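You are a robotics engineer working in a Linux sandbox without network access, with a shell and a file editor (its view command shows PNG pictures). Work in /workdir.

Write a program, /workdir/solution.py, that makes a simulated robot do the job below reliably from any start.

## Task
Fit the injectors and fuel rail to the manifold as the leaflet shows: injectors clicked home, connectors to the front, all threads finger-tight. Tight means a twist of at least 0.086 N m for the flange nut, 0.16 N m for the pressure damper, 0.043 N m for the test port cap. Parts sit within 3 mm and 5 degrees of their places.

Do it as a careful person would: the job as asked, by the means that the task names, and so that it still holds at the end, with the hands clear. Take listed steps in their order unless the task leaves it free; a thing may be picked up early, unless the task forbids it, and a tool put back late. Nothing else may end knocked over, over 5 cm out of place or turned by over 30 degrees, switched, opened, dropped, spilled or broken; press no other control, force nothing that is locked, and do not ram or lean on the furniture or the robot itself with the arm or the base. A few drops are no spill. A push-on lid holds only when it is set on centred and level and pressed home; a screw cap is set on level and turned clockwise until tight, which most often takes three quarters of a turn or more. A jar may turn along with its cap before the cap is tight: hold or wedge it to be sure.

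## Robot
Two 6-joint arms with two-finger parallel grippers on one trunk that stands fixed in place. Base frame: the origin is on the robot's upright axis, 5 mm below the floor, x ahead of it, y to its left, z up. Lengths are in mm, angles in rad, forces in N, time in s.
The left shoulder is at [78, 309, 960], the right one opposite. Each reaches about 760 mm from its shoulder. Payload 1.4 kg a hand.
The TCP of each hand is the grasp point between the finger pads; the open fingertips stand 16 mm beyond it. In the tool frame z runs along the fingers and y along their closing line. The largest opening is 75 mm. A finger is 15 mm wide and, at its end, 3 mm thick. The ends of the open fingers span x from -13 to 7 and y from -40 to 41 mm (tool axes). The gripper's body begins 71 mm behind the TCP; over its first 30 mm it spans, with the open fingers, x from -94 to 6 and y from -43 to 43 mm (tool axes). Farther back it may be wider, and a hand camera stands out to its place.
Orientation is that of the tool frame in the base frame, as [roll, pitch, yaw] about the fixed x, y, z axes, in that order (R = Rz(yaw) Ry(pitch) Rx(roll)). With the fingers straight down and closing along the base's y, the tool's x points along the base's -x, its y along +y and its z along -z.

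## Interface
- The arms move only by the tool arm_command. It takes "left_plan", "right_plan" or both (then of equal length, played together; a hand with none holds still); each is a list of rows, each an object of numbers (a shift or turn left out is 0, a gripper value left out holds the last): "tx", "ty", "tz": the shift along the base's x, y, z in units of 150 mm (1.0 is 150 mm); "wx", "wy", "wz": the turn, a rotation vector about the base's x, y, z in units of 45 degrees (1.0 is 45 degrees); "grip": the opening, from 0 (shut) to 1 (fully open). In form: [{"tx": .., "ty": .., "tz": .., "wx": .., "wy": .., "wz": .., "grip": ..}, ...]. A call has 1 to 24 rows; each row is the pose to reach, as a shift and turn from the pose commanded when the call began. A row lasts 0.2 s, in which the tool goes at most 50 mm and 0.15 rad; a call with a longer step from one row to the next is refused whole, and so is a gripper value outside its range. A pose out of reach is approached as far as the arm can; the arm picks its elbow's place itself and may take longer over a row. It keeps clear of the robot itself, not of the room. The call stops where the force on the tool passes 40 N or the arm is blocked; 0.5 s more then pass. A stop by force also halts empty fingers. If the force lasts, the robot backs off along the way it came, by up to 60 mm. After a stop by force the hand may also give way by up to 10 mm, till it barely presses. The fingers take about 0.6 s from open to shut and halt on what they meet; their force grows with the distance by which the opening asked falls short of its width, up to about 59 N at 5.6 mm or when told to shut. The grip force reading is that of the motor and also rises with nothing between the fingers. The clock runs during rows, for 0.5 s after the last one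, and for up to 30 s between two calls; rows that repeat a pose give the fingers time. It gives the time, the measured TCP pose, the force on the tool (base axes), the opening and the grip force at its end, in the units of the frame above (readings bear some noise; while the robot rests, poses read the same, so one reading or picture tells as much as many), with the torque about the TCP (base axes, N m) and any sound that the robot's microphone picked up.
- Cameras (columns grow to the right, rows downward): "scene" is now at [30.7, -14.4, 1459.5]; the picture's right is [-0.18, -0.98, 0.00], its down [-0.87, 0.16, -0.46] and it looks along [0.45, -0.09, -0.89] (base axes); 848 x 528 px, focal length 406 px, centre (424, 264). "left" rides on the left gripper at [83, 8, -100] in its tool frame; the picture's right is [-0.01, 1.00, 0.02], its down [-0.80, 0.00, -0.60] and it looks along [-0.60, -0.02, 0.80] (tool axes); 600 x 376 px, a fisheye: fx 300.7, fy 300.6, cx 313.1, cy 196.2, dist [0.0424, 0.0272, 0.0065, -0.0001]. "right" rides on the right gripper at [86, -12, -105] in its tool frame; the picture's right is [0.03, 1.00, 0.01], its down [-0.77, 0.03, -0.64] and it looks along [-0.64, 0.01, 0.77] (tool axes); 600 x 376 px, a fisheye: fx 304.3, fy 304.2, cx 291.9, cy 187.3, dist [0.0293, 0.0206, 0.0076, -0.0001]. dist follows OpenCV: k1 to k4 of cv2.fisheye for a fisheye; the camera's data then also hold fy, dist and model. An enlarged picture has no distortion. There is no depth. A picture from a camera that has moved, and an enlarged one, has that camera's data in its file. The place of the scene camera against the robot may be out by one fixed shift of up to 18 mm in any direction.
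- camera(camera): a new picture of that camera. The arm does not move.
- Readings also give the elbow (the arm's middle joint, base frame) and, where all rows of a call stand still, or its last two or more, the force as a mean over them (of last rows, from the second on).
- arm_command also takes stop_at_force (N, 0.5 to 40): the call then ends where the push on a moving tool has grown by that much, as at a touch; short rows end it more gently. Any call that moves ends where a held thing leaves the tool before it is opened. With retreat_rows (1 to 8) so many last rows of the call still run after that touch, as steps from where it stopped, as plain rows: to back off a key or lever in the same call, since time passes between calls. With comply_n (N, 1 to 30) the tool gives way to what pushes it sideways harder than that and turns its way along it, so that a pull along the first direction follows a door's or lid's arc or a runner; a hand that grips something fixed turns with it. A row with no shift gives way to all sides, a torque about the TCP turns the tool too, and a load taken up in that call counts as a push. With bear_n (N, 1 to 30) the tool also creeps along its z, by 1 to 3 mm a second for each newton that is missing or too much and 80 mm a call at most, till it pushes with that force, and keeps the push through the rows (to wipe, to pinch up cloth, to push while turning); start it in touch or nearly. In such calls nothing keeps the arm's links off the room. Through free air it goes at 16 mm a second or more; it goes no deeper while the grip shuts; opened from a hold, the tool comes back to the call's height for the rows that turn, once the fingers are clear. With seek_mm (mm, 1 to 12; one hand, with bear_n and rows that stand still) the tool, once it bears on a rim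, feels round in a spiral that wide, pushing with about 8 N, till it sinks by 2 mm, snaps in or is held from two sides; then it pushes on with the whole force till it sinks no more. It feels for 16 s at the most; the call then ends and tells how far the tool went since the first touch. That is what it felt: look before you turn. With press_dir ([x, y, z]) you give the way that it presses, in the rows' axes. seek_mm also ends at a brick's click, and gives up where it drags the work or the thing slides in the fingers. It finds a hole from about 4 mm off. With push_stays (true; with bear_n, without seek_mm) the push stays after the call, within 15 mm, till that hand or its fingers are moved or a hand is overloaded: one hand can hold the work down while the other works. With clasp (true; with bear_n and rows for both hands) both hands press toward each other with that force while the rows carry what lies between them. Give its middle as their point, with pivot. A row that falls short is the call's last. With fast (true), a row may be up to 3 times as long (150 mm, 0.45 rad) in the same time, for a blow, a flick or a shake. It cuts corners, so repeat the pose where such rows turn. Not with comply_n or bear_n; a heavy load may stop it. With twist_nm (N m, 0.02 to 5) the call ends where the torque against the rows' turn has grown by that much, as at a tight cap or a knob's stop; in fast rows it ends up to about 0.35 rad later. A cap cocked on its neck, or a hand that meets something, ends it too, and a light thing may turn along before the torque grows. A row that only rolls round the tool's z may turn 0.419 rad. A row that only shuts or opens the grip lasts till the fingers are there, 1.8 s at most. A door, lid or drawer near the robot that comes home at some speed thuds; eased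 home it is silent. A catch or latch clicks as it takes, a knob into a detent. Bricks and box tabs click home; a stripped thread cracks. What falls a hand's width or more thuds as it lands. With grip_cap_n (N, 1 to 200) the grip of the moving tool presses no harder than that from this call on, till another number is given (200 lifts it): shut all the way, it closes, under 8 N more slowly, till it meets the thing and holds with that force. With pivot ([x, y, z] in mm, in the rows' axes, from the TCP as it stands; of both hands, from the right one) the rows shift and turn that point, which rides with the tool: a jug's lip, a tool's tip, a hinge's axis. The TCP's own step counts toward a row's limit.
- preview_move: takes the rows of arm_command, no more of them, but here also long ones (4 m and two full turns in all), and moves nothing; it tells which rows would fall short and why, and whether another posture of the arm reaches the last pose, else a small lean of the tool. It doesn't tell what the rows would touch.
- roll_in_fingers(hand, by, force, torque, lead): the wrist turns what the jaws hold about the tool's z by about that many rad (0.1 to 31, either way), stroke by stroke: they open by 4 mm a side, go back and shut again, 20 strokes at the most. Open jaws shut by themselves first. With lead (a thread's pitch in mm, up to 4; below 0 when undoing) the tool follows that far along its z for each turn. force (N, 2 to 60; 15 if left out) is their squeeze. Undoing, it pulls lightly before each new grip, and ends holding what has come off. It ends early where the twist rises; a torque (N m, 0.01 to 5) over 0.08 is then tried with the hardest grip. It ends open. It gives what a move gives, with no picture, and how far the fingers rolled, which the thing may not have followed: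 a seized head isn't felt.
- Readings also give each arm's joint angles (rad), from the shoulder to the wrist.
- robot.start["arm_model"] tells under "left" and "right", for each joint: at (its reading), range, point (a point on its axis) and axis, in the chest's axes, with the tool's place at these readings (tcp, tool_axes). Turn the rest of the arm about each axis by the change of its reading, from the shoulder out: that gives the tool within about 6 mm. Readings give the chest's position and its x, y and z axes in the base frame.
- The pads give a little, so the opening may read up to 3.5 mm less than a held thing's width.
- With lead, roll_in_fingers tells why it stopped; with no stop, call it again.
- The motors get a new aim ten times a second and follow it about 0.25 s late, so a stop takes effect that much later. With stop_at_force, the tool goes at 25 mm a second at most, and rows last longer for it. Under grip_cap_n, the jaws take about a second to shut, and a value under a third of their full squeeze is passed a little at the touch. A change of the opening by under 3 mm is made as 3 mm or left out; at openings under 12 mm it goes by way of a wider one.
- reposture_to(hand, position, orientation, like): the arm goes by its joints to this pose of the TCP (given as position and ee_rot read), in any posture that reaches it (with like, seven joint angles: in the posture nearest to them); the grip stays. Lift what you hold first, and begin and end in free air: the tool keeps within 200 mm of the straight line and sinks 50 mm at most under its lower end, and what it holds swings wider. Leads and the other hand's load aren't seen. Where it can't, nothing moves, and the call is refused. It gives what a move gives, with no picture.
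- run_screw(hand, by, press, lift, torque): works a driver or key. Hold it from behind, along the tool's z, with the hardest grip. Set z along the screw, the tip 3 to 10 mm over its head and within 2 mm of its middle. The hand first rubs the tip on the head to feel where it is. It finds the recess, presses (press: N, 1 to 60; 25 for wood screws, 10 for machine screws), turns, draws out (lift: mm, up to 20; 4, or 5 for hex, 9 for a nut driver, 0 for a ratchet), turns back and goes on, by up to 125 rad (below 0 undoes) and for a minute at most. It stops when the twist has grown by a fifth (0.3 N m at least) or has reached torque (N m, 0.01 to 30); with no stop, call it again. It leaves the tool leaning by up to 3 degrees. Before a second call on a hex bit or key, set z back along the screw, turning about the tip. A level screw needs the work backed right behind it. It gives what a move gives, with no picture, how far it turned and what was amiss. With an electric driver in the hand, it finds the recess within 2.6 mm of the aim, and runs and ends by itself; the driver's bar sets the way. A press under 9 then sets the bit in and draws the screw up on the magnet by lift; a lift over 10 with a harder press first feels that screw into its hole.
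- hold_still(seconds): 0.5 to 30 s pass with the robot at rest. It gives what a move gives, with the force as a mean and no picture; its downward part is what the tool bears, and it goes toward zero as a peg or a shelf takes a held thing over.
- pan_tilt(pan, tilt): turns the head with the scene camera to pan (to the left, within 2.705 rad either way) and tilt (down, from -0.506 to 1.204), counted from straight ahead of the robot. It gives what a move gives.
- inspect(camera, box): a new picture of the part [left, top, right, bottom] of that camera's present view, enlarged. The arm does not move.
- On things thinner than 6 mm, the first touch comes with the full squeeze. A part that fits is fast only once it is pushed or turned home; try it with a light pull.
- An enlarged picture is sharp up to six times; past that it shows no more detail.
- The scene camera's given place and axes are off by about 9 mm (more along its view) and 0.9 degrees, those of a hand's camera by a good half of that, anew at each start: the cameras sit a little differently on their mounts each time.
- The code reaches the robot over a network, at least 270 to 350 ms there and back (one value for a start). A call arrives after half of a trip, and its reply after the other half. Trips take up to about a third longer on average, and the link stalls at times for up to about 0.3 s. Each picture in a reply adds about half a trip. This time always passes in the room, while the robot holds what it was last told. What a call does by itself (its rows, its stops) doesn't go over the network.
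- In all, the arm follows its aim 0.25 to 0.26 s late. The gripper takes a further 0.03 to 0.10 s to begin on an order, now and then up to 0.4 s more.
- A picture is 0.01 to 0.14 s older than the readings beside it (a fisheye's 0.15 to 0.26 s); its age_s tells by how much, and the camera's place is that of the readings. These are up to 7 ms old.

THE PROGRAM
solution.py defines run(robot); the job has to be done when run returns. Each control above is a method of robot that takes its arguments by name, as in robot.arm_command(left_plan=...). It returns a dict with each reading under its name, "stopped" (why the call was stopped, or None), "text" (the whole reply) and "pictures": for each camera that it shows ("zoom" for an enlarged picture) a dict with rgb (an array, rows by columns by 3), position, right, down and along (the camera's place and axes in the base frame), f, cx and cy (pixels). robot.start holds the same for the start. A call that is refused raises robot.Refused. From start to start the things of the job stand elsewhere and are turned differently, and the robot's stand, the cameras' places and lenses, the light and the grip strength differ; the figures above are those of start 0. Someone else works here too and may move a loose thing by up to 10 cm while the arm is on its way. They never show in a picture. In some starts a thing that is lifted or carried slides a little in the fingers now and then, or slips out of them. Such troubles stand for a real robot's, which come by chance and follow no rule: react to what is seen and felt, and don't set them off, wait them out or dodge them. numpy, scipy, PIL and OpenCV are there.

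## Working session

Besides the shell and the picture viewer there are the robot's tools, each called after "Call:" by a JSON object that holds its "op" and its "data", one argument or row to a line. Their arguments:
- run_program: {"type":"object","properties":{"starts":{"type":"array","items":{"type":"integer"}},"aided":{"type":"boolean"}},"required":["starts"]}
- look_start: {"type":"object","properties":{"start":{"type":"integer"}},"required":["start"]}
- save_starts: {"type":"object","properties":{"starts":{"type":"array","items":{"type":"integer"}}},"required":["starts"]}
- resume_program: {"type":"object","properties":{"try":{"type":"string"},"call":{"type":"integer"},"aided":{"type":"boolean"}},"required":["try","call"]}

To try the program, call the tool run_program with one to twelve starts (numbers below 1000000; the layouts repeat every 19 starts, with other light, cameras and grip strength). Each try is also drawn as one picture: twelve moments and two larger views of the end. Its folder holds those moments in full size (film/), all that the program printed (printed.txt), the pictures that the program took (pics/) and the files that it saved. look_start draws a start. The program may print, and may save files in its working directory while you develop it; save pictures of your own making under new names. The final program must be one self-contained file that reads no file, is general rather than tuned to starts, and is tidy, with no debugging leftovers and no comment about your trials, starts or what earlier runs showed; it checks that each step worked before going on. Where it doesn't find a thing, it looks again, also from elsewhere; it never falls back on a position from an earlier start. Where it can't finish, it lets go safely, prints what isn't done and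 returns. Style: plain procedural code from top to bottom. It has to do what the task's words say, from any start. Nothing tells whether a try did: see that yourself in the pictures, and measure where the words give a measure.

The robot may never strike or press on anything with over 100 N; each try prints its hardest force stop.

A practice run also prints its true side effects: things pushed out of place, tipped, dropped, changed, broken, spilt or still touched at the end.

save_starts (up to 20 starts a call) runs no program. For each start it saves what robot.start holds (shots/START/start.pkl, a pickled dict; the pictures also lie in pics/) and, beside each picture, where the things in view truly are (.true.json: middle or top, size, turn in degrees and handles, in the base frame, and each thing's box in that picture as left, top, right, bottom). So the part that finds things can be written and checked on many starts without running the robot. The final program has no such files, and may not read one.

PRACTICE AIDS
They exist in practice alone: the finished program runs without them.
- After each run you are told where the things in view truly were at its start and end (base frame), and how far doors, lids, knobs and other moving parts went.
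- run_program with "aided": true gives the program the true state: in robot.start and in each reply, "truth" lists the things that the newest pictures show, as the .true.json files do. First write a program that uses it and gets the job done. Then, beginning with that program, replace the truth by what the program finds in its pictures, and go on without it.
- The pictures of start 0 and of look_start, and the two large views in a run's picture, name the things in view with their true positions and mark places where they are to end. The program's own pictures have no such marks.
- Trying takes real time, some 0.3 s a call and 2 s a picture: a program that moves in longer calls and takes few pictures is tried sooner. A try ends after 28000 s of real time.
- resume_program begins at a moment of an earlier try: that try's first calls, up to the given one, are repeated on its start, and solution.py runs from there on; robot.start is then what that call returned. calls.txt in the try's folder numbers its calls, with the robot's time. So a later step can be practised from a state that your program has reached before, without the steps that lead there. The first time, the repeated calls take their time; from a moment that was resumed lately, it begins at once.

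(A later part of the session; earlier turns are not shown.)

```bash
cd /workdir && cat src/40_arm* src/50_move*
```

```text
# ---------------------------------------------------------------- the arms and their calibration

JOINT_RANGE = np.array([[-2.583, 3.019], [-1.536, 2.059], [0.035, 3.054], [-1.536, 1.536], [0.035, 3.107], [-2.059, 2.059]])
MID_JOINTS = np.array([0, 0.7, 1.2, 1.2, 1.57, 0])
FOREARM = np.hypot(60, 245)
STIFFNESS = np.array([150e3, 350e3, 250e3, 15e3, 13e3, 10e3])  # N mm to the radian
PLAY = 0.14 * DEG  # how far the arm trails the motor of its first joint, either way

# The state that the pictures teach: the bench's pose in the base frame, the scene camera's mount, and for each arm its joints'
# offsets, slopes and sag, a drift of the tool that is forgotten as the arm moves on, its camera's and its own mount, and how far
# it overreaches when it is stretched out.
BLOCK = {'left': slice(10, 48), 'right': slice(48, 86)}
DRIFT = np.r_[0.6, 0.6, 0.6, 0.13 * DEG, 0.13 * DEG, 0.13 * DEG]
ARM_MEAN = np.r_[np.zeros(12), np.array([0, 0.2, 1.5, 3, 3, 2]) * DEG / 1000, np.zeros(20)]
ARM_SPREAD = np.r_[np.array([0.6, 0.7, 0.7, 2.5, 2, 2]) * DEG, np.ones(6) * 0.2 * DEG, np.array([0, 0.7, 1, 2, 2, 2]) * DEG / 1000,
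                   DRIFT, 5, 5, 9, np.ones(3) * 0.4 * DEG, 9, 4, 4, np.ones(3) * 0.35 * DEG, 4, 6]
STATE_SPREAD = np.r_[40, 40, 25, 5 * DEG, 7, 7, 12, np.ones(3) * 0.7 * DEG, ARM_SPREAD, ARM_SPREAD]


def shoulder(hand):
    return np.array([60, 300 * SIDE[hand], 960.0])


def forward(hand, q):
    """The tool's frame in the base frame, and the lever of the hand's weight about each joint."""
    s, q = SIDE[hand], np.transpose(q)
    links = [(rz(-s * q[0]), (0, 0, -s), (20, 0, 0)), (ry(q[1]), (0, 1, 0), (0, 0, 264)), (ry(q[2]), (0, 1, 0), (-60, 0, 245)),
             (ry(q[3]), (0, 1, 0), (0, 0, 73.6)), (rx(s * (np.pi / 2 - q[4])), (-s, 0, 0), (0, 0, 0)), (rz(-s * q[5]), (0, 0, -s), (44, 0, 166.7))]
    p, R, points, axes = shoulder(hand), np.eye(3), [], []
    for turn, axis, link in links:
        points.append(p)
        axes.append(R @ axis)
        R = R @ turn
        p = p + R @ link
    weight = p + R @ [-30, 0, -80]
    return frame(p, R), np.stack([-np.cross(axis, weight - point)[..., 2] for axis, point in zip(axes, points)], -1)


def inverse(hand, T):
    """The joint angles for tool frames in the base frame; toward those that are too far off, the arm is stretched out."""
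    s = SIDE[hand]
    x, y, z = np.moveaxis(apply(T, (-44, 0, -166.7)) - shoulder(hand), -1, 0)
    swing = np.arctan2(y, x)
    ahead, left = (np.cos(a)[..., None] * T[..., 0, :3] + np.sin(a)[..., None] * T[..., 1, :3] for a in (swing, swing + np.pi / 2))
    pitch = np.arctan2(ahead[..., 2], T[..., 2, 2]) % (2 * np.pi)
    out, up = np.hypot(x, y) - 20 - 73.6 * np.sin(pitch), z - 73.6 * np.cos(pitch)
    bend = np.clip((out ** 2 + up ** 2 - 264 ** 2 - FOREARM ** 2) / (2 * 264 * FOREARM), -1, 0.99)
    lift = np.arctan2(out, up) - np.arctan2(FOREARM * np.sqrt(1 - bend ** 2), 264 + FOREARM * bend)
    elbow = np.arccos(bend) + np.arctan2(60, 245)
    return np.stack([-s * swing, lift, elbow, pitch - lift - elbow, np.pi / 2 + s * np.arcsin(np.clip(left[..., 2], -1, 1)),
                     -s * np.arctan2(left[..., 0], left[..., 1])], -1)


def joints(hand):
    """The joint readings, the first of them as finely as the pose tells it."""
    q = np.delete(np.array(W.reading[hand + '_joint angles'], float), 2)
    wrist = apply(read_pose(hand), (-44, 0, -166.7)) - shoulder(hand)
    return np.r_[q[0] + wrap(-SIDE[hand] * heading(wrist) - q[0], np.pi), q[1:]]


def read_pose(hand):
    return frame(W.reading[hand + '_position'], Rotation.from_euler('xyz', W.reading[hand + '_ee_rot']).as_matrix())


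def opening(hand):
    return W.reading[hand + '_gripper_width']


def push(hand):
    return np.array(W.reading[hand + '_ft_force'])


def drift_of(hand):
    return np.arange(len(W.x))[BLOCK[hand]][18:24]


def bench(x=None):
    x = W.x if x is None else x
    return frame(x[:3], rz(x[3]))


def footing(hand, x):
    """The base frame as an arm has it, in the bench frame."""
    return inv(bench(x)) @ twist(x[BLOCK[hand]][30:36], shoulder(hand))


def joint_errors(hand, q, x):
    offset, slope, sag = x[BLOCK[hand]][:18].reshape(3, 6)
    return offset + slope * (q - MID_JOINTS) + sag * forward(hand, q)[1]


def stretched(q):
    return np.clip((0.85 - q[..., 2]) / 0.35, 0, 1.1)


def overreach(hand, swing, x):
    """How much farther than it should an arm reaches with its elbow straight, and which way."""
    return x[BLOCK[hand]][36] + x[BLOCK[hand]][37] * (swing - 0.5), rz(-SIDE[hand] * swing) @ [1, 0, 0.15]


def tool_at(hand, q, x):
    """Where the tool truly is at the joint readings q, under the state x."""
    amount, way = overreach(hand, q[..., 0], x)
    return footing(hand, x) @ frame((stretched(q) * amount)[..., None] * way) @ forward(hand, q + joint_errors(hand, q, x))[0] @ twist(x[BLOCK[hand]][18:24])


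def tool(hand, x=None):
    """Where the tool truly is now; the pose reads finer than the joints do."""
    q = joints(hand)
    return tool_at(hand, q + np.eye(6)[0] * W.slack[hand], W.x if x is None else x) @ inv(forward(hand, q)[0]) @ read_pose(hand)


def rough_joints(hand, T):
    """About the joint readings for each of the poses T."""
    T = inv(footing(hand, W.x)) @ T
    amount, way = overreach(hand, inverse(hand, T)[..., 0], W.x)
    return inverse(hand, frame(np.maximum(0, -amount)[..., None] * way) @ T) - joint_errors(hand, MID_JOINTS, W.x)


def joints_for(hand, T):
    """The joint readings at which the tool is truly at T."""
    q = rough_joints(hand, T)
    for _ in range(3):
        here, *near = tool_at(hand, q + 1e-5 * np.eye(7, 6, -1), W.x)
        step = np.linalg.solve(np.array([gap(here, pose) for pose in near]).T / 1e-5, gap(here, T))
        q = q + step / max(1, 10 * abs(step).max(), -step[2] / max(q[2] - 0.35, 1e-6))
    return q


def mount(hand, x=None):
    return W.mounts[hand] @ twist((W.x if x is None else x)[BLOCK[hand]][24:30])


def eye(camera, x=None):
    x = W.x if x is None else x
    return inv(bench(x)) @ W.head @ twist(x[4:10]) if camera == 'scene' else tool(camera, x) @ mount(camera, x)


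def stated_pose(pic):
    return frame(pic['position'], Rotation.from_matrix(np.c_[pic['right'], pic['down'], pic['along']]).as_matrix())


def command(name, **arguments):
    """Calls the robot, keeps its readings and forgets as much of each tool's drift as its move calls for."""
    before = {hand: joints(hand) for hand in SIDE}
    pushed = {hand: push(hand) for hand in SIDE}
    try:
        W.reading = {**W.reading, **getattr(W.robot, name)(**arguments)}
    except W.robot.Refused as refusal:
        raise Trouble(f'the robot refused a call: {refusal}')
    for hand in SIDE:
        if W.held[hand] and 'snap' in W.reading['text']:
            W.held[hand].clicked = True
        W.slack[hand] = np.clip(W.slack[hand] - joints(hand)[0] + before[hand][0], -PLAY, PLAY)
        if hand + '_plan' in arguments or arguments.get('hand') == hand:
            far = np.exp(-norm(joints(hand) - before[hand]) / 0.8)
            load = norm(push(hand) - pushed[hand])
            kept = 0.75 * far
            drift = drift_of(hand)
            W.x[drift] *= far
            W.P[drift] *= kept
            W.P[:, drift] *= kept
            W.P[drift, drift] += ((1 - kept ** 2) * (1 + 3 * stretched(joints(hand))) + (load / 6) ** 2) * DRIFT ** 2
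    return W.reading


def snap(camera, point=None, span=0):
    """A picture, enlarged to span mm around point if one is given."""
    if point is None:
        pic = command('camera', camera=camera)['pictures'][camera]
    else:
        lens, T = W.lenses[camera], eye(camera)
        size = np.array(lens['rgb'].shape[1::-1])
        half = np.clip(lens['f'] * span / norm(point - T[:3, 3]), 60, size[1]) / 2 * np.array([size[0] / size[1] if camera == 'scene' else 1, 1])
        middle = np.clip(project({**lens, 'T': T}, point)[0], half, size - half)
        pic = command('inspect', camera=camera, box=[int(v) for v in np.r_[middle - half, middle + half]])['pictures']['zoom']
    if camera in SIDE:  # a joint may have crept since the last move
        T = stated_pose(pic) @ inv(W.mounts[camera])
        W.reading[camera + '_position'], W.reading[camera + '_ee_rot'] = T[:3, 3], Rotation.from_matrix(T[:3, :3]).as_euler('xyz')
    return {**pic, 'T': eye(camera)}


def learn(where, shape, pic, pivot, blockers, least=0.3):
    """Updates the state from a picture of a shape; where(x) is the camera's pose in the shape's frame under the state x."""
    seen_from = where(W.x)
    steps = np.diag(STATE_SPREAD * 1e-4 + 1e-12)
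    J = np.array([untwist(seen_from @ inv(where(W.x + step)), pivot) / step.sum() for step in steps]).T
    S = J @ W.P @ J.T + loose(0.1, 0.02) ** 2
    fit = search(shape, np.eye(4), [{**pic, 'T': seen_from}], np.linalg.cholesky(S), pivot, blockers)
    good = fit.quality > least and fit.count > 60 and norm(fit.x) < 7
    DEBUG('learn', fit, pivot, good)
    if good:
        gain = W.P @ J.T @ inv(S)
        for _ in range(3):
            W.x = W.x + gain @ untwist(fit.T @ where(W.x) @ inv(seen_from), pivot)
        W.P = W.P - gain @ (S - fit.spread) @ gain.T
    return good


def own_hand(hand):
    """The solids of a hand, which hide things from its camera."""
    solids = finger_shape(opening(hand) - 1)['solids'] + finger_shape(opening(hand) + 2)['solids'] + [PALM]
    return moved({'edges': np.zeros((0, 4, 3)), 'solids': solids}, tool(hand))['solids']


# ---------------------------------------------------------------- room to move

# Upright prisms with round corners: middle x and y, half lengths of the inner rectangle, radius of the corners, top.
FIXED = np.array([(39, 0, 70, 195, 0, 14), (20, 0, 38, 172, 0, 25), (97.1, 0, 5.1, 161, 0, 70), (97.1, 0, 3, 159, 0, 72.8)]
                 + [(18.7, 245, 90, 18.3, 0, 23.5), (18.7, 245, 105, 8, 0, 5), (-106, -10, 20, 83, 0, 5)] + [(-106, y, 19, 7, 0, 40) for y in (-71, 51)]
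                 + [row for y in BOSSES for row in [(0, y, 0, 0, 15, BOSS_TOP), (68, y, 24, 0, 18, 67), (45, y, 0, 0, 18, 55)]]
                 + [row for x, y in STUDS for row in [(x, y, 0, 0, 10.5, POST_TOP), (x, y, 0, 0, 4, STUD_TOP)]])
# Upright posts that cover a part: a point of the part, a radius, and how far the top is over that point.
POSTS = {kind: [(0, 0, height / 2, radius, height / 2)] for kind, (radius, height) in SIZES.items()}
POSTS['injector'] = [(0, 0, 8, 8, 5), (0, 0, 26, 10.6, 10.6), (0, 0, 42, 10.6, 10.6), (0, 0, 56, 7, 7), (0, 0, 66, 7, 7), (18, 0, 45, 9, 8)]
POSTS['rail'] = ([(0, y, 24.5, 12, 10) for y in range(-150, 151, 12)] + [(x, y, 31, 13, 3) for x in (22, 38) for y in (-88, 88)]
                 + [(0, -136, 40, 7, 6.5), (0, 130, 40, 4, 6), (0, 168, 24.5, 8, 8), (0, 182, 24.5, 7, 5)])


def obstacles(without=(), also=()):
    rows = []
    for part in W.parts + list(also):
        if part.T is not None and not any(part is other for other in without):
            for *point, radius, over in POSTS[part.kind]:
                x, y, z = apply(part.T, point)
                if part.T[2, 2] < 0.9 and part.kind != 'injector':
                    radius, over = np.hypot(radius, over), radius
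                rows.append((x, y, 0, 0, radius, z + over))
    return np.r_[FIXED, np.reshape(rows, (-1, 6))]


def hand_points(width):
    """Points on a hand, in the tool's frame, each with the room that it is to be given."""
    points = []
    for z in [16, 12, 8, 3, -3, -10, -18, -26, -34, -42, -50, -58, -66]:
        back, outer = np.interp(z, [-50, -42, -30, -12, 16], [-93, -65, -46, -30, -5]), np.interp(z, [-55, -12, 16], [24, 6.6, 2])
        for x in np.linspace(back, 7, 3 + int((16 - z) / 9)):
            points += [(x, s * (width / 2 + y), z, max(0, 5 - z) / 15) for s in (-1, 1) for y in (0, outer)]
    points += [(x, y, -73, 6) for x in np.linspace(-92, 4, 8) for y in np.linspace(-1, 1, 7) * max(41, width / 2 + 22)]
    points += [(x, y, -88, 8) for x in (-90, -44, 2) for y in (-39, 0, 39)] + [(-86, 0, -104, 22)]
    points += [(-44, 0, z, 34) for z in range(-105, -190, -20)]
    points += [(x, 0, -122, 11) for x in range(-10, 75, 12)] + [(84, y, -122, 19) for y in (-11, 11)]
    return np.array(points)


# Balls that cover the motors at the wrist, in the frame of the link that bears them.
WRIST = np.array([(x, y, z, 25) for x in (-78, -52) for y in (-14, 14) for z in (-14, 14)]
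                 + [(x, y, z, 27) for x in (-14, 14) for y in (-22, 22) for z in (-90, -58, -20)], float)


def wrist_frame(hand, T):
    """The frame of the wrist's link for each of the tool's frames T."""
    middle = apply(T, (-44, 0, -166.7))
    swing = heading((middle - apply(inv(bench()), shoulder(hand))).T).T
    return frame(middle, rz(swing) @ ry(np.arctan2(np.cos(swing) * T[..., 0, 2] + np.sin(swing) * T[..., 1, 2], T[..., 2, 2])))


def clearance(points, T, things):
    """How much more room than they need the points have, up to 20 mm, when carried by each of the frames T."""
    P = apply(T, points[:, :3]).astype(np.float32)
    x, y, z = np.moveaxis(apply(bench().astype(np.float32), P), -1, 0).reshape(3, -1)
    trunk = np.maximum(np.maximum(x - 184, z - 905), abs(y) - 470)
    x, y, z = np.moveaxis(apply(inv(W.leaflet).astype(np.float32), P), -1, 0).reshape(3, -1)
    leaflet = np.maximum(np.maximum(0.5 * z - 0.87 * x, z - 262), abs(y) - 210) - 5
    x, y, z = np.moveaxis(P, -1, 0).reshape(3, -1)
    room = np.minimum(z, np.minimum(trunk, leaflet))
    reach = np.resize(points[:, 3].astype(np.float32) + 20, len(x))
    for mx, my, hx, hy, radius, top in things if len(x) else []:
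        if abs(np.clip(mx, x.min(), x.max()) - mx) < hx + radius + 60 and abs(np.clip(my, y.min(), y.max()) - my) < hy + radius + 60:
            i = np.flatnonzero((abs(x - np.float32(mx)) - reach < hx + radius) & (abs(y - np.float32(my)) - reach < hy + radius))
            dx, dy, above = abs(x[i] - mx) - hx, abs(y[i] - my) - hy, z[i] - top
            aside = np.where((dx > 0) & (dy > 0), np.hypot(dx, dy), np.maximum(dx, dy)) - radius
            room[i] = np.minimum(room[i], np.where((aside > 0) & (above > 0), np.hypot(aside, above), np.maximum(aside, above)))
    return np.minimum((room.reshape(P.shape[:-1]) - points[:, 3]).min(-1), 20)


def room_for(hand, points, T, things):
    return np.minimum(clearance(points, T, things), clearance(WRIST, wrist_frame(hand, T), things))


def strain(hand, T):
    """How awkward each of the poses T is for an arm: 0 is easy, infinite is out of reach."""
    q = rough_joints(hand, T)
    spare = np.minimum(q - JOINT_RANGE[:, 0], JOINT_RANGE[:, 1] - q) - [0.1, 0.1, 0.45, 0.06, 0.3, 0.06]
    cost = (np.maximum(0, 1 - spare / 0.4) ** 2).sum(-1) + 0.3 * (q[..., 4] - np.pi / 2) ** 2
    return np.where(np.all(spare > 0, axis=-1), cost, np.inf)


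# ---------------------------------------------------------------- moving

DOWN = np.diag([-1.0, 1, -1])
PAD = np.array([2.5, 0, 12])  # the point between the fingertips that a part is held at
LIFTS = np.r_[-120:-10:20, -8, 0, 8, 20:110:20, 130:290:30]


def row(step, width=None):
    values = dict(zip(['tx', 'ty', 'tz', 'wx', 'wy', 'wz'], map(float, np.r_[step[:3] / 150, step[3:] / (np.pi / 4)])))
    return values if width is None else {**values, 'grip': float(np.clip(width / 75, 0, 1))}


def follow(hand, path, aim=None, **options):
    """Takes a hand through a list of joint readings, from where it is or from the aim that it has. Tells whether nothing stopped it."""
    poses = [read_pose(hand) if aim is None else forward(hand, aim)[0]] + [forward(hand, q)[0] for q in path]
    for k in range(0, len(path), 24):
        rows = [row(gap(poses[k], T)) for T in poses[k + 1:k + 25]]
        if command('arm_command', **{hand + '_plan': rows}, **options)['stopped']:
            return False
    return True


def glide(hand, T, within=2.0):
    """Takes a hand straight to T, and goes after what it falls short by. Tells whether it got there."""
    most = max(norm(push(hand)) + 8, 16)
    for attempt in range(4):
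        q, short = joints_for(hand, T), gap(tool(hand), T)
        if attempt and max(norm(short[:3]), 100 * norm(short[3:]) - 1) < within + 0.15 * attempt:
            break
        swing = q[0] - W.slack[hand] - joints(hand)[0]
        q[0] += np.sign(swing) * PLAY if abs(swing) > PLAY / 3 else -W.slack[hand]
        step = gap(read_pose(hand), forward(hand, q)[0])
        rows = int(np.clip(np.ceil(max(norm(step[:3]) / 15, norm(step[3:]) / 0.12)), 1, 24))
        stopped = command('arm_command', **{hand + '_plan': [row(step * k / rows) for k in range(1, rows + 1)]})['stopped']
        DEBUG('glide', hand, T)
        if stopped or norm(push(hand)) > most:
            return False
    return norm(gap(tool(hand), T)[:3]) < within + 3


def carried_points(hand, width):
    points = hand_points(width)
    if W.held[hand]:
        corners = apply(W.held[hand].in_hand, SHAPES[W.held[hand].kind]['edges'][::9, 0])
        points = np.r_[points, np.c_[corners, np.zeros(len(corners))]]
    return points


def rows_apart(A, B):
    """How many rows it takes from each of the frames A to those in B."""
    turn = np.arccos(np.clip(((A * B)[:, :3, :3].sum((1, 2)) - 1) / 2, -1, 1))
    return np.maximum(norm((A - B)[:, :3, 3], axis=1) / 42, turn / 0.135) + 1e-6


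def ways_between(hand, q0, q1):
    """Joint readings that swing a tool round its shoulder from q0 to q1, by stage and by how much it is lifted."""
    share = (1 - np.cos(np.linspace(0, np.pi, 8 + int(14 * norm((q1 - q0) * (2, 2, 1, 1, 1, 1)))))) / 2
    T = forward(hand, q0 + share[:, None] * (q1 - q0))[0]
    x, y, z = (T[[0, -1], :3, 3] - shoulder(hand)).T
    out, swing, up = (a + share * (b - a) for a, b in (np.hypot(x, y), np.arctan2(y, x), z))
    T[:, :3, 3] = shoulder(hand) + np.c_[out * np.cos(swing), out * np.sin(swing), up]
    return np.clip(inverse(hand, raised(T[:, None], LIFTS[:, None])), JOINT_RANGE[:, 0] + 0.03, JOINT_RANGE[:, 1] - 0.03)


def route(hand, q0, q1, points):
    """Joint readings, a row apart, that take the points on a hand from q0 to q1: slowly near things, and low with a part in the hand."""
    things, Q, carrying = obstacles(), ways_between(hand, q0, q1), W.held[hand] is not None
    a, b = KDTree(np.indices(Q.shape[:2]).reshape(2, -1).T).query_pairs(1.5, output_type='ndarray').T
    Q = Q.reshape(-1, 6)
    first, last = ends = list(LIFTS).index(0) + np.array([0, len(Q) - len(LIFTS)])
    Q[ends] = q0, q1
    T = tool_at(hand, Q, W.x)
    room = room_for(hand, points, T, things)
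    cost = 1 + ((20 - room) / 4) ** 2 + 100 * np.maximum(0, -room) + carrying * np.maximum(0, T[:, 2, 3]) / 15
    graph = csr_matrix((rows_apart(T[a], T[b]) * (cost[a] + cost[b]), (a, b)), shape=(len(Q), len(Q)))
    for _ in range(30):
        before, path = dijkstra(graph, False, first, True)[1], [last]
        while path[0] != first:
            path.insert(0, before[path[0]])
        q = np.concatenate([np.linspace(Q[i], Q[j], 4, endpoint=False) for i, j in zip(path, path[1:])] + [[q1]])
        poses = tool_at(hand, q, W.x)
        spare = room_for(hand, points, poses, things)
        needed = np.minimum(5, np.min(room[ends] - 1.5 + norm(poses[:, None, :3, 3] - T[ends, :3, 3], axis=2) / 20, axis=1))
        if np.all(spare >= needed):
            rows = np.r_[0, np.cumsum(rows_apart(poses[:-1], poses[1:]) / np.clip(spare[1:] / 18, 0.35, 0.6 if carrying else 1))]
            return np.transpose([np.interp(np.linspace(0, rows[-1], int(rows[-1]) + 2)[1:], rows, joint) for joint in q.T])
        for k in np.unique(np.flatnonzero(spare < needed) // 4):
            graph[min(path[k:k + 2]), max(path[k:k + 2])] += 1e4
    raise Trouble('no free way for the arm')


def swing_to(hand, q, width=None):
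    if width is not None and opening(hand) > width + 3:
        set_jaws(hand, width)
    if not follow(hand, route(hand, joints(hand), q, carried_points(hand, opening(hand)))):
        raise Trouble('the arm was stopped on its way')
    if width is not None and abs(opening(hand) - width) > 2:
        set_jaws(hand, width)


def park(hand):
    """Folds an arm away, out to its side."""
    q = inverse(hand, frame((130, 550 * SIDE[hand], 1030), rz(1.3 * SIDE[hand]) @ DOWN))
    if norm(joints(hand) - q) > 0.1:
        swing_to(hand, q)


def travel(hand, goal, width=None):
    """Takes a hand to the frame or joint readings goal, with the other arm out of the way."""
    park('left' if hand == 'right' else 'right')
    swing_to(hand, goal if goal.ndim == 1 else joints_for(hand, goal), width)


def set_jaws(hand, width, force=200):
    return command('arm_command', **{hand + '_plan': [row(np.zeros(6), width)]}, grip_cap_n=force)
```

```bash
cd /workdir && cat src/60_see* src/65_find*
```

```text
# ---------------------------------------------------------------- looking

MIDDLE = np.array([40, 0, 40.0])  # of the manifold
LANDMARKS = np.array([(x, y, 55.0) for x in (0, 90) for y in BOSSES])
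SPIN = {'seal': 0.01, 'spacer': 0.01, 'cap': 0.01, 'nut': 20, 'damper': 20, 'injector': 3, 'rail': 1}  # doubt of a turn about the axis


def placed(parts):
    return [moved(SHAPES[part.kind], part.T) for part in parts if part.T is not None]


def middle_of(part, T=None):
    return apply(part.T if T is None else T, (0, 0, SIZES[part.kind][1] / 2))


def grounded(kind, T):
    """The poses T of a part, each taken up or down till the part rests on the bench."""
    return raised(T, -apply(T, SHAPES[kind]['edges'][:, 0])[..., 2].min(-1, keepdims=True))


def on_bench(part):
    return part.T[2, 3] < grounded(part.kind, part.T)[2, 3] + 3


def scenery(at=np.inf):
    """The solids of all that stands on the bench, but for a part that has its middle at the given point."""
    others = [part for part in W.parts if part.T is not None and norm(middle_of(part) - at) > 6]
    return sum([shape['solids'] for shape in [MANIFOLD, moved(LEAFLET, W.leaflet)] + placed(others)], [])


def blockers(hand, without=None):
    """All that hides things from a hand's camera, but for the manifold and the part without."""
    solids = own_hand(hand) + sum([shape['solids'] for shape in placed(part for part in W.parts if part is not without)], [])
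    if W.held[hand] and W.held[hand] is not without:
        solids += moved(SHAPES[W.held[hand].kind], tool(hand) @ W.held[hand].in_hand)['solids']
    return solids


def take_bearings(hand, pivot):
    """Learns from a picture of the manifold where the hand is."""
    pic, drift, kept = snap(hand), drift_of(hand), W.P.copy()
    for doubt in (0, 5):
        W.P[drift, drift] += (doubt * DRIFT) ** 2
        if learn(lambda x: eye(hand, x), MANIFOLD, pic, pivot, blockers(hand), 0.38):
            return True
    W.P = kept
    return False


def view_poses(hand, target, farthest, floor):
    """Random poses that a hand can take, clear of all things and of the height floor, with its camera toward target."""
    azimuth, lean, tilt, right, down, distance = W.random.uniform((-np.pi, -0.7, -0.5, -0.5, -0.4, 130), (np.pi, 0.7, 0.9, 0.5, 0.05, farthest), (2500, 6)).T
    R = rz(azimuth) @ rx(lean) @ ry(-tilt) @ DOWN
    sight = apply(mount(hand), unit(np.c_[right, down, np.ones(len(R))]) * distance[:, None])
    T = frame(target - np.einsum('nij,nj->ni', R, sight), R)
    T = T[strain(hand, T) < 1.5]
    return T[room_for(hand, hand_points(75), T, np.r_[obstacles(), [(200, 0, 400, 700, 0, floor)]]) > 12]


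def shares_seen(hand, T, P, solids, wide):
    """For each of the poses T, the share of the points that a hand's camera sees, out to so wide a view."""
    carried = apply(inv(T), P).reshape(-1, 3)
    x, y, z = apply(inv(mount(hand)), carried).T
    seen = (abs(x) < wide * z) & (abs(y) < 0.58 * z) & ~hidden(carried, mount(hand)[:3, 3], finger_shape(75)['solids'] + [PALM])
    seen[seen] = ~hidden(np.tile(P, (len(T), 1))[seen], np.repeat((T @ mount(hand))[:, :3, 3], len(P), 0)[seen], solids)
    return seen.reshape(len(T), len(P)).mean(1)


def face(P, hands=None):
    """Takes a hand to where its camera sees the points well, and the manifold too. Tells which hand, if any can."""
    options = []
    for hand in hands or W.hands:
        T = view_poses(hand, P.mean(0), 400, 80 if missing('injector') else 40)
        if len(T):
            sight = (T @ mount(hand))[:, :3, 3] - P.mean(0)
            share = shares_seen(hand, T, P[::1 + len(P) // 25], scenery(at=P.mean(0)), 0.7)
            merit = 3 * share + shares_seen(hand, T, LANDMARKS, [], 1.2) + unit(sight)[:, 2] - norm(sight, axis=1) / 300 - 0.3 * strain(hand, T)
            options += [(merit.max(), hand, T[merit.argmax()])] * int(share.max() > 0.15)
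    if not options:
        return None
    _, hand, T = max(options, key=lambda option: option[0])
    travel(hand, T, 75)
    take_bearings(hand, P.mean(0))
    return hand


def calibrate(hand):
    """Learns how the camera sits from its own fingers, and the joints' errors from views of the manifold. Tells whether it could."""
    T = np.concatenate([view_poses(hand, MIDDLE + (0, y, 0), 560, 110) for y in (-120, 0, 120)])
    T = T[shares_seen(hand, T, LANDMARKS, [], 1) > 0.6]
    if len(T) < 10:
        return False
    distance = norm((T @ mount(hand))[:, :3, 3] - MIDDLE, axis=1)
    views = rough_joints(hand, T[distance < max(340, np.percentile(distance, 30))])
    for width in (20, 45, 75):
        set_jaws(hand, width)
        learn(lambda x: mount(hand, x), finger_shape(opening(hand)), snap(hand, tool(hand)[:3, 3], 60 + width), np.zeros(3), [PALM])
    bent, straight = views[views[:, 2] >= min(0.85, np.median(views[:, 2]))], views[views[:, 2] < 0.62]
    chosen = [bent[norm(bent - np.median(bent, axis=0), axis=1).argmin()]]
    for _ in range(4):
        chosen.append(bent[np.min([norm(bent - q, axis=1) for q in chosen], axis=0).argmax()])
    if len(straight):
        chosen += [straight[straight[:, 0].argmin()], straight[straight[:, 0].argmax()]]
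    good = 0
    for q in chosen:
        travel(hand, q)
        good += take_bearings(hand, MIDDLE)
    return good >= 3


def close_up(hand, part, T):
    return snap(hand) if part.kind == 'rail' else snap(hand, middle_of(part, T), 50 + SIZES[part.kind][1])


def locate(hand, part, mm, lean, spin=1.0, least=0.35):
    """Fits a part that rests somewhere, within so many mm and degrees of its last place. Tells whether it is there."""
    spread = loose(mm, 0) + loose(0, (lean, lean, spin * SPIN[part.kind]), part.T[:3, :3])
    pic = close_up(hand, part, part.T)
    fit = fit_kind(part.kind, grounded(part.kind, part.T) if on_bench(part) else part.T, pic, spread, middle_of(part), blockers(hand, part) + MANIFOLD['solids'])
    DEBUG('locate', fit, part, pic)
    if fit.quality > least and fit.count > 25:
        part.T = fit.T
        return True
    return False


def held_pose(hand):
    return tool(hand) @ W.held[hand].in_hand


def locate_in_hand(hand):
    """Fits the part that a hand holds, which may have slid from where it was gripped. Tells whether it was made out."""
    part, T = W.held[hand], tool(hand)
    shape, pic, solids = SHAPES[part.kind], close_up(hand, part, held_pose(hand)), blockers(hand, part) + MANIFOLD['solids']
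    if part.kind == 'seal':  # it squashes in the grip
        across = part.gripped[1, :3]
        shape = moved(shape, frame(R=np.eye(3) - np.outer(across, across) * (1 - min(1, (opening(hand) + 0.3) / 21.9))))
    sight = unit(PAD - mount(hand)[:3, 3])
    shallow = np.eye(6)
    shallow[:3, :3] -= 0.85 * np.outer(sight, sight) * (part.kind in LOW)  # the size of a small part does not tell how far off it is

    def within(mm, degrees):
        spread = np.kron(np.eye(2), T[:3, :3]) @ shallow @ loose((mm, 0.4, mm), (0.7, degrees, 0.7))
        spin = np.r_[0, 0, 0, held_pose(hand)[:3, 2]] * min(SPIN[part.kind], 2.5 * mm) * DEG
        return search(shape, T @ part.gripped, [pic], np.linalg.cholesky(spread @ spread.T + np.outer(spin, spin)), apply(T, PAD), solids)

    fits = near, slid = within(1, 2), within(4, 10)
    fit = slid if slid.quality > near.quality + 0.06 else near
    if fit is slid and fit.quality > 0.3:
        part.gripped = inv(T) @ fit.T
    turn = plug_turn(fit.T, pic, solids) if part.kind == 'injector' else 0
    if abs(turn) > 4 * DEG:
        part.gripped = inv(T) @ fit.T @ frame(R=rz(turn))
        fit = within(1, 2)
    DEBUG('held', fit, part, pic, shape, fits)
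    if fit.quality > 0.3 and fit.count > 25:
        part.in_hand = inv(T) @ fit.T
        return True
    return False


# ---------------------------------------------------------------- finding things

# The colour of each kind and its spread: red less green, blue less green and brightness, as logarithms.
OPPONENTS = np.array([[1, -1, 0], [0, -1, 1], [1 / 3, 1 / 3, 1 / 3]])
COLOURS = {'injector': ((0.52, -0.52, 4.2), (0.13, 0.2, 0.3)), 'damper': ((0.19, -0.82, 4.5), (0.1, 0.2, 0.35)),
           'cap': ((-0.3, 0.37, 4.25), (0.2, 0.13, 0.4)), 'spacer': ((0.35, -0.32, 3.9), (0.1, 0.12, 0.28)),
           'seal': ((0.03, -0.08, 3.7), (0.08, 0.08, 0.2)), 'nut': ((0.04, -0.1, 4.4), (0.08, 0.08, 0.35))}
BENCH_EDGE = -201
PLAN = np.stack(np.meshgrid(np.arange(BENCH_EDGE + 6, 330, 3.0), np.arange(-591, 592, 3.0), [0.0], indexing='ij'), -1)[:, :, 0]


def grid_of_frames(xs, ys, yaws):
    x, y, yaw = (v.ravel() for v in np.meshgrid(xs, ys, yaws))
    return frame(np.c_[x, y, 0 * x], rz(yaw))


def means_under(pic, image, frames, points):
    """The mean of an image under the points, for each of the frames that carry them."""
    u, v = np.clip(project(pic, apply(frames, points).reshape(-1, 3)).round(), 0, np.array(image.shape[::-1]) - 1).astype(int).T
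    return image[v, u].reshape(len(frames), -1).mean(1)


def plate_guesses(pic):
    """The likeliest poses of the manifold, from its blue plate, in a picture whose pose is given in the base frame."""
    red, blue, _ = np.moveaxis(tones(pic) @ OPPONENTS.T, -1, 0)
    blueness = cv2.GaussianBlur(np.clip(4 * (blue - red - 0.1), 0, 1), (0, 0), 2.5)
    frames = raised(grid_of_frames(np.arange(200, 700, 12), np.arange(-480, 481, 16), np.arange(-64, 65, 4) * DEG), W.x[2])
    rim = [(-24, y, 7) for y in range(-180, 181, 40)] + [(x, y, 7) for x in (0, 35, 70) for y in (-184, 184)] + [(72, y, 7) for y in (-88, 0, 88)]
    around = [(-60, y, 0) for y in (-150, 0, 150)] + [(x, y, 0) for x in (-24, 70) for y in (-225, 225)] + [(15, y, 18) for y in (-110, 0, 110)]
    frames = frames[np.argsort(means_under(pic, blueness, frames, around) - means_under(pic, blueness, frames, rim))]
    for _ in range(3):
        yield frames[0]
        frames = frames[norm(frames[:, :3, 3] - frames[0, :3, 3], axis=1) > 40]


def find_manifold():
    """Finds the bench frame with the scene camera, which turns about if it has to."""
    for pan in (None, -0.6, 0.6):
        if pan is not None:
            command('pan_tilt', pan=pan, tilt=1.0)
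        W.lenses['scene'] = snap('scene')
        W.head = stated_pose(W.lenses['scene'])
        for guess in plate_guesses({**W.lenses['scene'], 'T': W.head}):
            W.x[:4] = *guess[:3, 3], heading(guess[:3, 0])
            if learn(lambda x: eye('scene', x), MANIFOLD, snap('scene', np.array([10, 30, 30.0]), 340), MIDDLE, arm_solids(), 0.4):
                return
    raise Trouble('the manifold is not to be seen')


def find_leaflet(pic):
    """The pose of the leaflet, from its white margin against the bench."""
    white = tones(pic).min(2)
    sheet = frame(UP * 4, ry(-np.pi / 3))
    T = frame((240, 0, 0))
    for x, y, yaw, insets in ((8, 14, 2.5, (5, 13)), (1.5, 2, 0.5, (3, 7))):
        frames = T @ grid_of_frames(np.arange(-14, 15) * x, np.arange(-16, 17) * y, np.arange(-9, 10) * yaw * DEG)
        margin, beyond = ([p for d in np.multiply(insets, side) for p in [(d, y, 0) for y in np.linspace(-190, 190, 8)]
                           + [(x, s * (210 - d), 0) for x in (20, 60, 100, 140) for s in (-1, 1)]] for side in (1, -1))
        T = frames[np.argmax(means_under(pic, white, frames @ sheet, margin) - means_under(pic, white, frames @ sheet, beyond))]
    return T


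def arm_solids():
    """Rough solids around both arms."""
    cube = np.array([(x, y, z) for x in (-1, 1) for y in (-1, 1) for z in (-1, 1)]) * 50
    solids = []
    for hand in SIDE:
        chain = [shoulder(hand) - UP * 60, shoulder(hand), W.reading[hand + '_elbow'], *apply(read_pose(hand), [(-44, 0, -220), (-20, 0, -30)])]
        solids += [hull(apply(inv(bench()), np.r_[a + cube, b + cube])) for a, b in zip(chain, chain[1:])]
    return solids


def body_points(kind, T):
    radius, height = SIZES[kind]
    a = np.arange(40) * 2.4
    return apply(T, np.c_[0.7 * radius * np.cos(a), 0.7 * radius * np.sin(a), np.linspace(0.15, 0.95, 40) * height])


def rests(kind, fallen):
    """The ways that a part can stand and, if it may have fallen, lie: its axes, and the spread of its turns about them."""
    lean, spin = (4, 16) if kind == 'injector' else (0.3, SPIN[kind])
    ways = [(rz(yaw * DEG), (lean, lean, spin)) for yaw in {'injector': range(0, 360, 60), 'nut': (0, 30)}.get(kind, [0])]
    if fallen or kind == 'injector':
        tilts = {'nut': [106], 'damper': [76, 101]}.get(kind, [90])
        rolls = (83, 150, 210, 277) if kind == 'injector' else [30]
        ways += [(rz(k * np.pi / 6) @ ry(tilt * DEG) @ rz(roll * DEG), (7, 7, spin)) for k in range(12) for tilt in tilts for roll in rolls]
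        ways += [(rx(np.pi), (0.3, 0.3, spin))] * (kind in ('nut', 'cap', 'damper'))
    return ways


def spots(kind, pic, solids):
    """Points over the bench where a picture has a kind's colour and edges that run all ways, the best first."""
    radius, height = SIZES[kind]
    P = PLAN + UP * min(0.8 * height, 30)
    uv = project(pic, P.reshape(-1, 3)).reshape(*P.shape[:2], 2)
    seen = shows(pic, P.reshape(-1, 3), solids).reshape(P.shape[:2])
    like = np.exp(-0.5 * (((lookup(tones(pic), uv) @ OPPONENTS.T - COLOURS[kind][0]) / COLOURS[kind][1]) ** 2).sum(-1))
    edges = lookup(cv2.GaussianBlur(np.maximum(np.dstack(edge_maps(pic, 1)[::2]) - 0.02, 0), (0, 0), 3), uv)
    near = cv2.GaussianBlur(np.dstack([seen, like, edges]) * seen[..., None], (0, 0), radius / 4)
    score = np.sqrt(near[..., 1] * near[..., 2:].min(-1) / (near[..., 0] + 0.05))
    peaks = (score >= cv2.dilate(score, np.ones((11, 11)))) & (score > 0.045)
    return P[peaks][np.argsort(-score[peaks])][:5]


def identify(kind, pic, spot, solids, fallen):
    """The best fit of a part of a kind in line with a spot, with its score and the share of the part that is in view."""
    shape, (radius, height), eye = SHAPES[kind], SIZES[kind], pic['T'][:3, 3]
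    fits = []
    for R, turns in rests(kind, fallen):
        middle = R @ UP * 0.58 * height
        level = middle[2] - (shape['edges'][:, 0] @ R[2]).min()
        point = spot + (eye - spot) * (level - spot[2]) / (eye[2] - spot[2])
        prior = loose((radius / 2, radius / 2, 0.7), 0) + loose(0, turns, R)
        fits.append((search(shape, frame(point - middle, R), [pic], prior, point, solids, 1), prior, point))
    fits.sort(key=lambda entry: -entry[0].quality * entry[0].count ** 0.3)
    fit = max((search(shape, fit.T, [pic], prior * 0.7, point, solids, 2) for fit, prior, point in fits[:3]), key=lambda fit: fit.quality * fit.count ** 0.3)
    P = body_points(kind, fit.T)
    seen = shows(pic, P, solids)
    fit.kind, fit.share, fit.score, fit.middle = kind, seen.mean(), 0, P.mean(0)
    coloured = P[16:26][seen[16:26]] if kind == 'injector' else P[seen]
    bolt = kind == 'nut' and norm(RACK_BOLTS - fit.middle[:2], axis=1).min() < 12
    if len(coloured) and fit.count > 15 and vacant(fit.middle) and not bolt:
        colour = OPPONENTS @ np.median(lookup(tones(pic), project(pic, coloured)[None])[0], axis=0)
        fit.score = fit.quality - 0.01 * (((colour - COLOURS[kind][0]) / COLOURS[kind][1]) ** 2).sum()
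    DEBUG('identify', fit, pic)
    return fit


def vacant(point):
    """Whether a loose part could have its middle at a point."""
    return point[0] > BENCH_EDGE and all((planes @ np.r_[point, 1]).max() > 4 for planes, _, _ in scenery() + STAND)


def missing(kind=None):
    return [part for part in W.parts if part.T is None and kind in (None, part.kind) and all(part is not held for held in W.held.values())]


def search_holders(pic, own):
    """Places the missing parts that stand in the rack or on the rail's stand; own are the robot's solids, which hide things."""
    for kind, place in [('rail', RAIL_STAND)] + [('injector', (x, y, 5)) for x, y in RACK_HOLES]:
        if missing(kind) and all(part.T is None or norm(part.T[:3, 3] - place) > 10 for part in W.parts):
            fit = fit_kind(kind, frame(place), pic, loose((2, 2, 0.7), (1, 1, SPIN[kind])), place + UP * 12, own + scenery(), 2)
            if fit.quality > 0.42 and fit.count > 100:
                missing(kind)[0].T = fit.T


def search_picture(pic, own, fallen):
    """Places the missing parts that a picture plainly shows, and gives the fits that need a closer look."""
    leads = []
    for kind in COLOURS:
        for spot in spots(kind, pic, own + scenery()) if missing(kind) else []:
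            if missing(kind) and vacant(spot):
                fit = identify(kind, pic, spot, own + scenery(), fallen)
                if fit.score > 0.46 and fit.share > 0.7 and fit.T[2, 2] > 0.99 and kind != 'injector':
                    missing(kind)[0].T = fit.T
                elif fit.score > 0.34:
                    leads.append(fit)
    return leads


def next_patch(cells, near):
    """The cells to look at next: a picture's worth, from the one closest to the point near."""
    first = cells[norm(cells - near, axis=1).argmin()]
    middle = cells[norm(cells - first, axis=1) < 190].mean(0)
    return first, cells[norm(cells - middle, axis=1) < max(140, norm(first - middle) + 1)]


def look_closely(part, T, fallen):
    """Has a close look at where a missing part may be, and places it if it is there."""
    hand, middle = face(body_points(part.kind, T)), body_points(part.kind, T).mean(0)
    if hand:
        fit = identify(part.kind, snap(hand, middle, 70 + SIZES[part.kind][1]), middle, own_hand(hand) + scenery(), fallen)
        if fit.score > 0.36 and fit.share > 0.4:
            part.T = fit.T


def survey(near, fallen=False):
    """Looks for the missing parts, from near a point outward: with the scene camera, then with the hands' where that does not see."""
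    for hand in SIDE:
        park(hand)
    for point in ((-100, 20, 30), (20, 245, 40)):
        if missing('rail') or missing('injector'):
            search_holders(snap('scene', np.array(point), 260), arm_solids())
    cells = PLAN[3::8, ::8].reshape(-1, 3) + UP * 8
    reached = np.min([norm((apply(bench(), cells) - shoulder(hand))[:, :2], axis=1) for hand in SIDE], axis=0) < 750
    cells = cells[reached & (clearance(np.zeros((1, 4)), frame(cells), FIXED) > 6)]
    in_view = shows({**W.lenses['scene'], 'T': eye('scene')}, cells, arm_solids() + scenery(), 12)
    leads = []
    for by_hand, cells in ((False, cells[in_view]), (True, cells[~in_view]), (True, cells[in_view])):
        for _ in range(16):
            while by_hand and leads:
                lead = leads.pop(np.argmax([lead.score for lead in leads]))
                if missing(lead.kind) and vacant(lead.middle):
                    look_closely(missing(lead.kind)[0], lead.T, fallen)
            if not missing() or not len(cells):
                break
            first, patch = next_patch(cells, near)
            camera = face(patch) if by_hand else 'scene'
            cells = cells[norm(cells - first, axis=1) > 40]
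            if camera:
                pic, own = snap(camera, patch.mean(0), 300), own_hand(camera) if by_hand else arm_solids()
                leads += search_picture(pic, own, fallen)
                cells = cells[~shows(pic, cells, own + scenery(), 20)]
```

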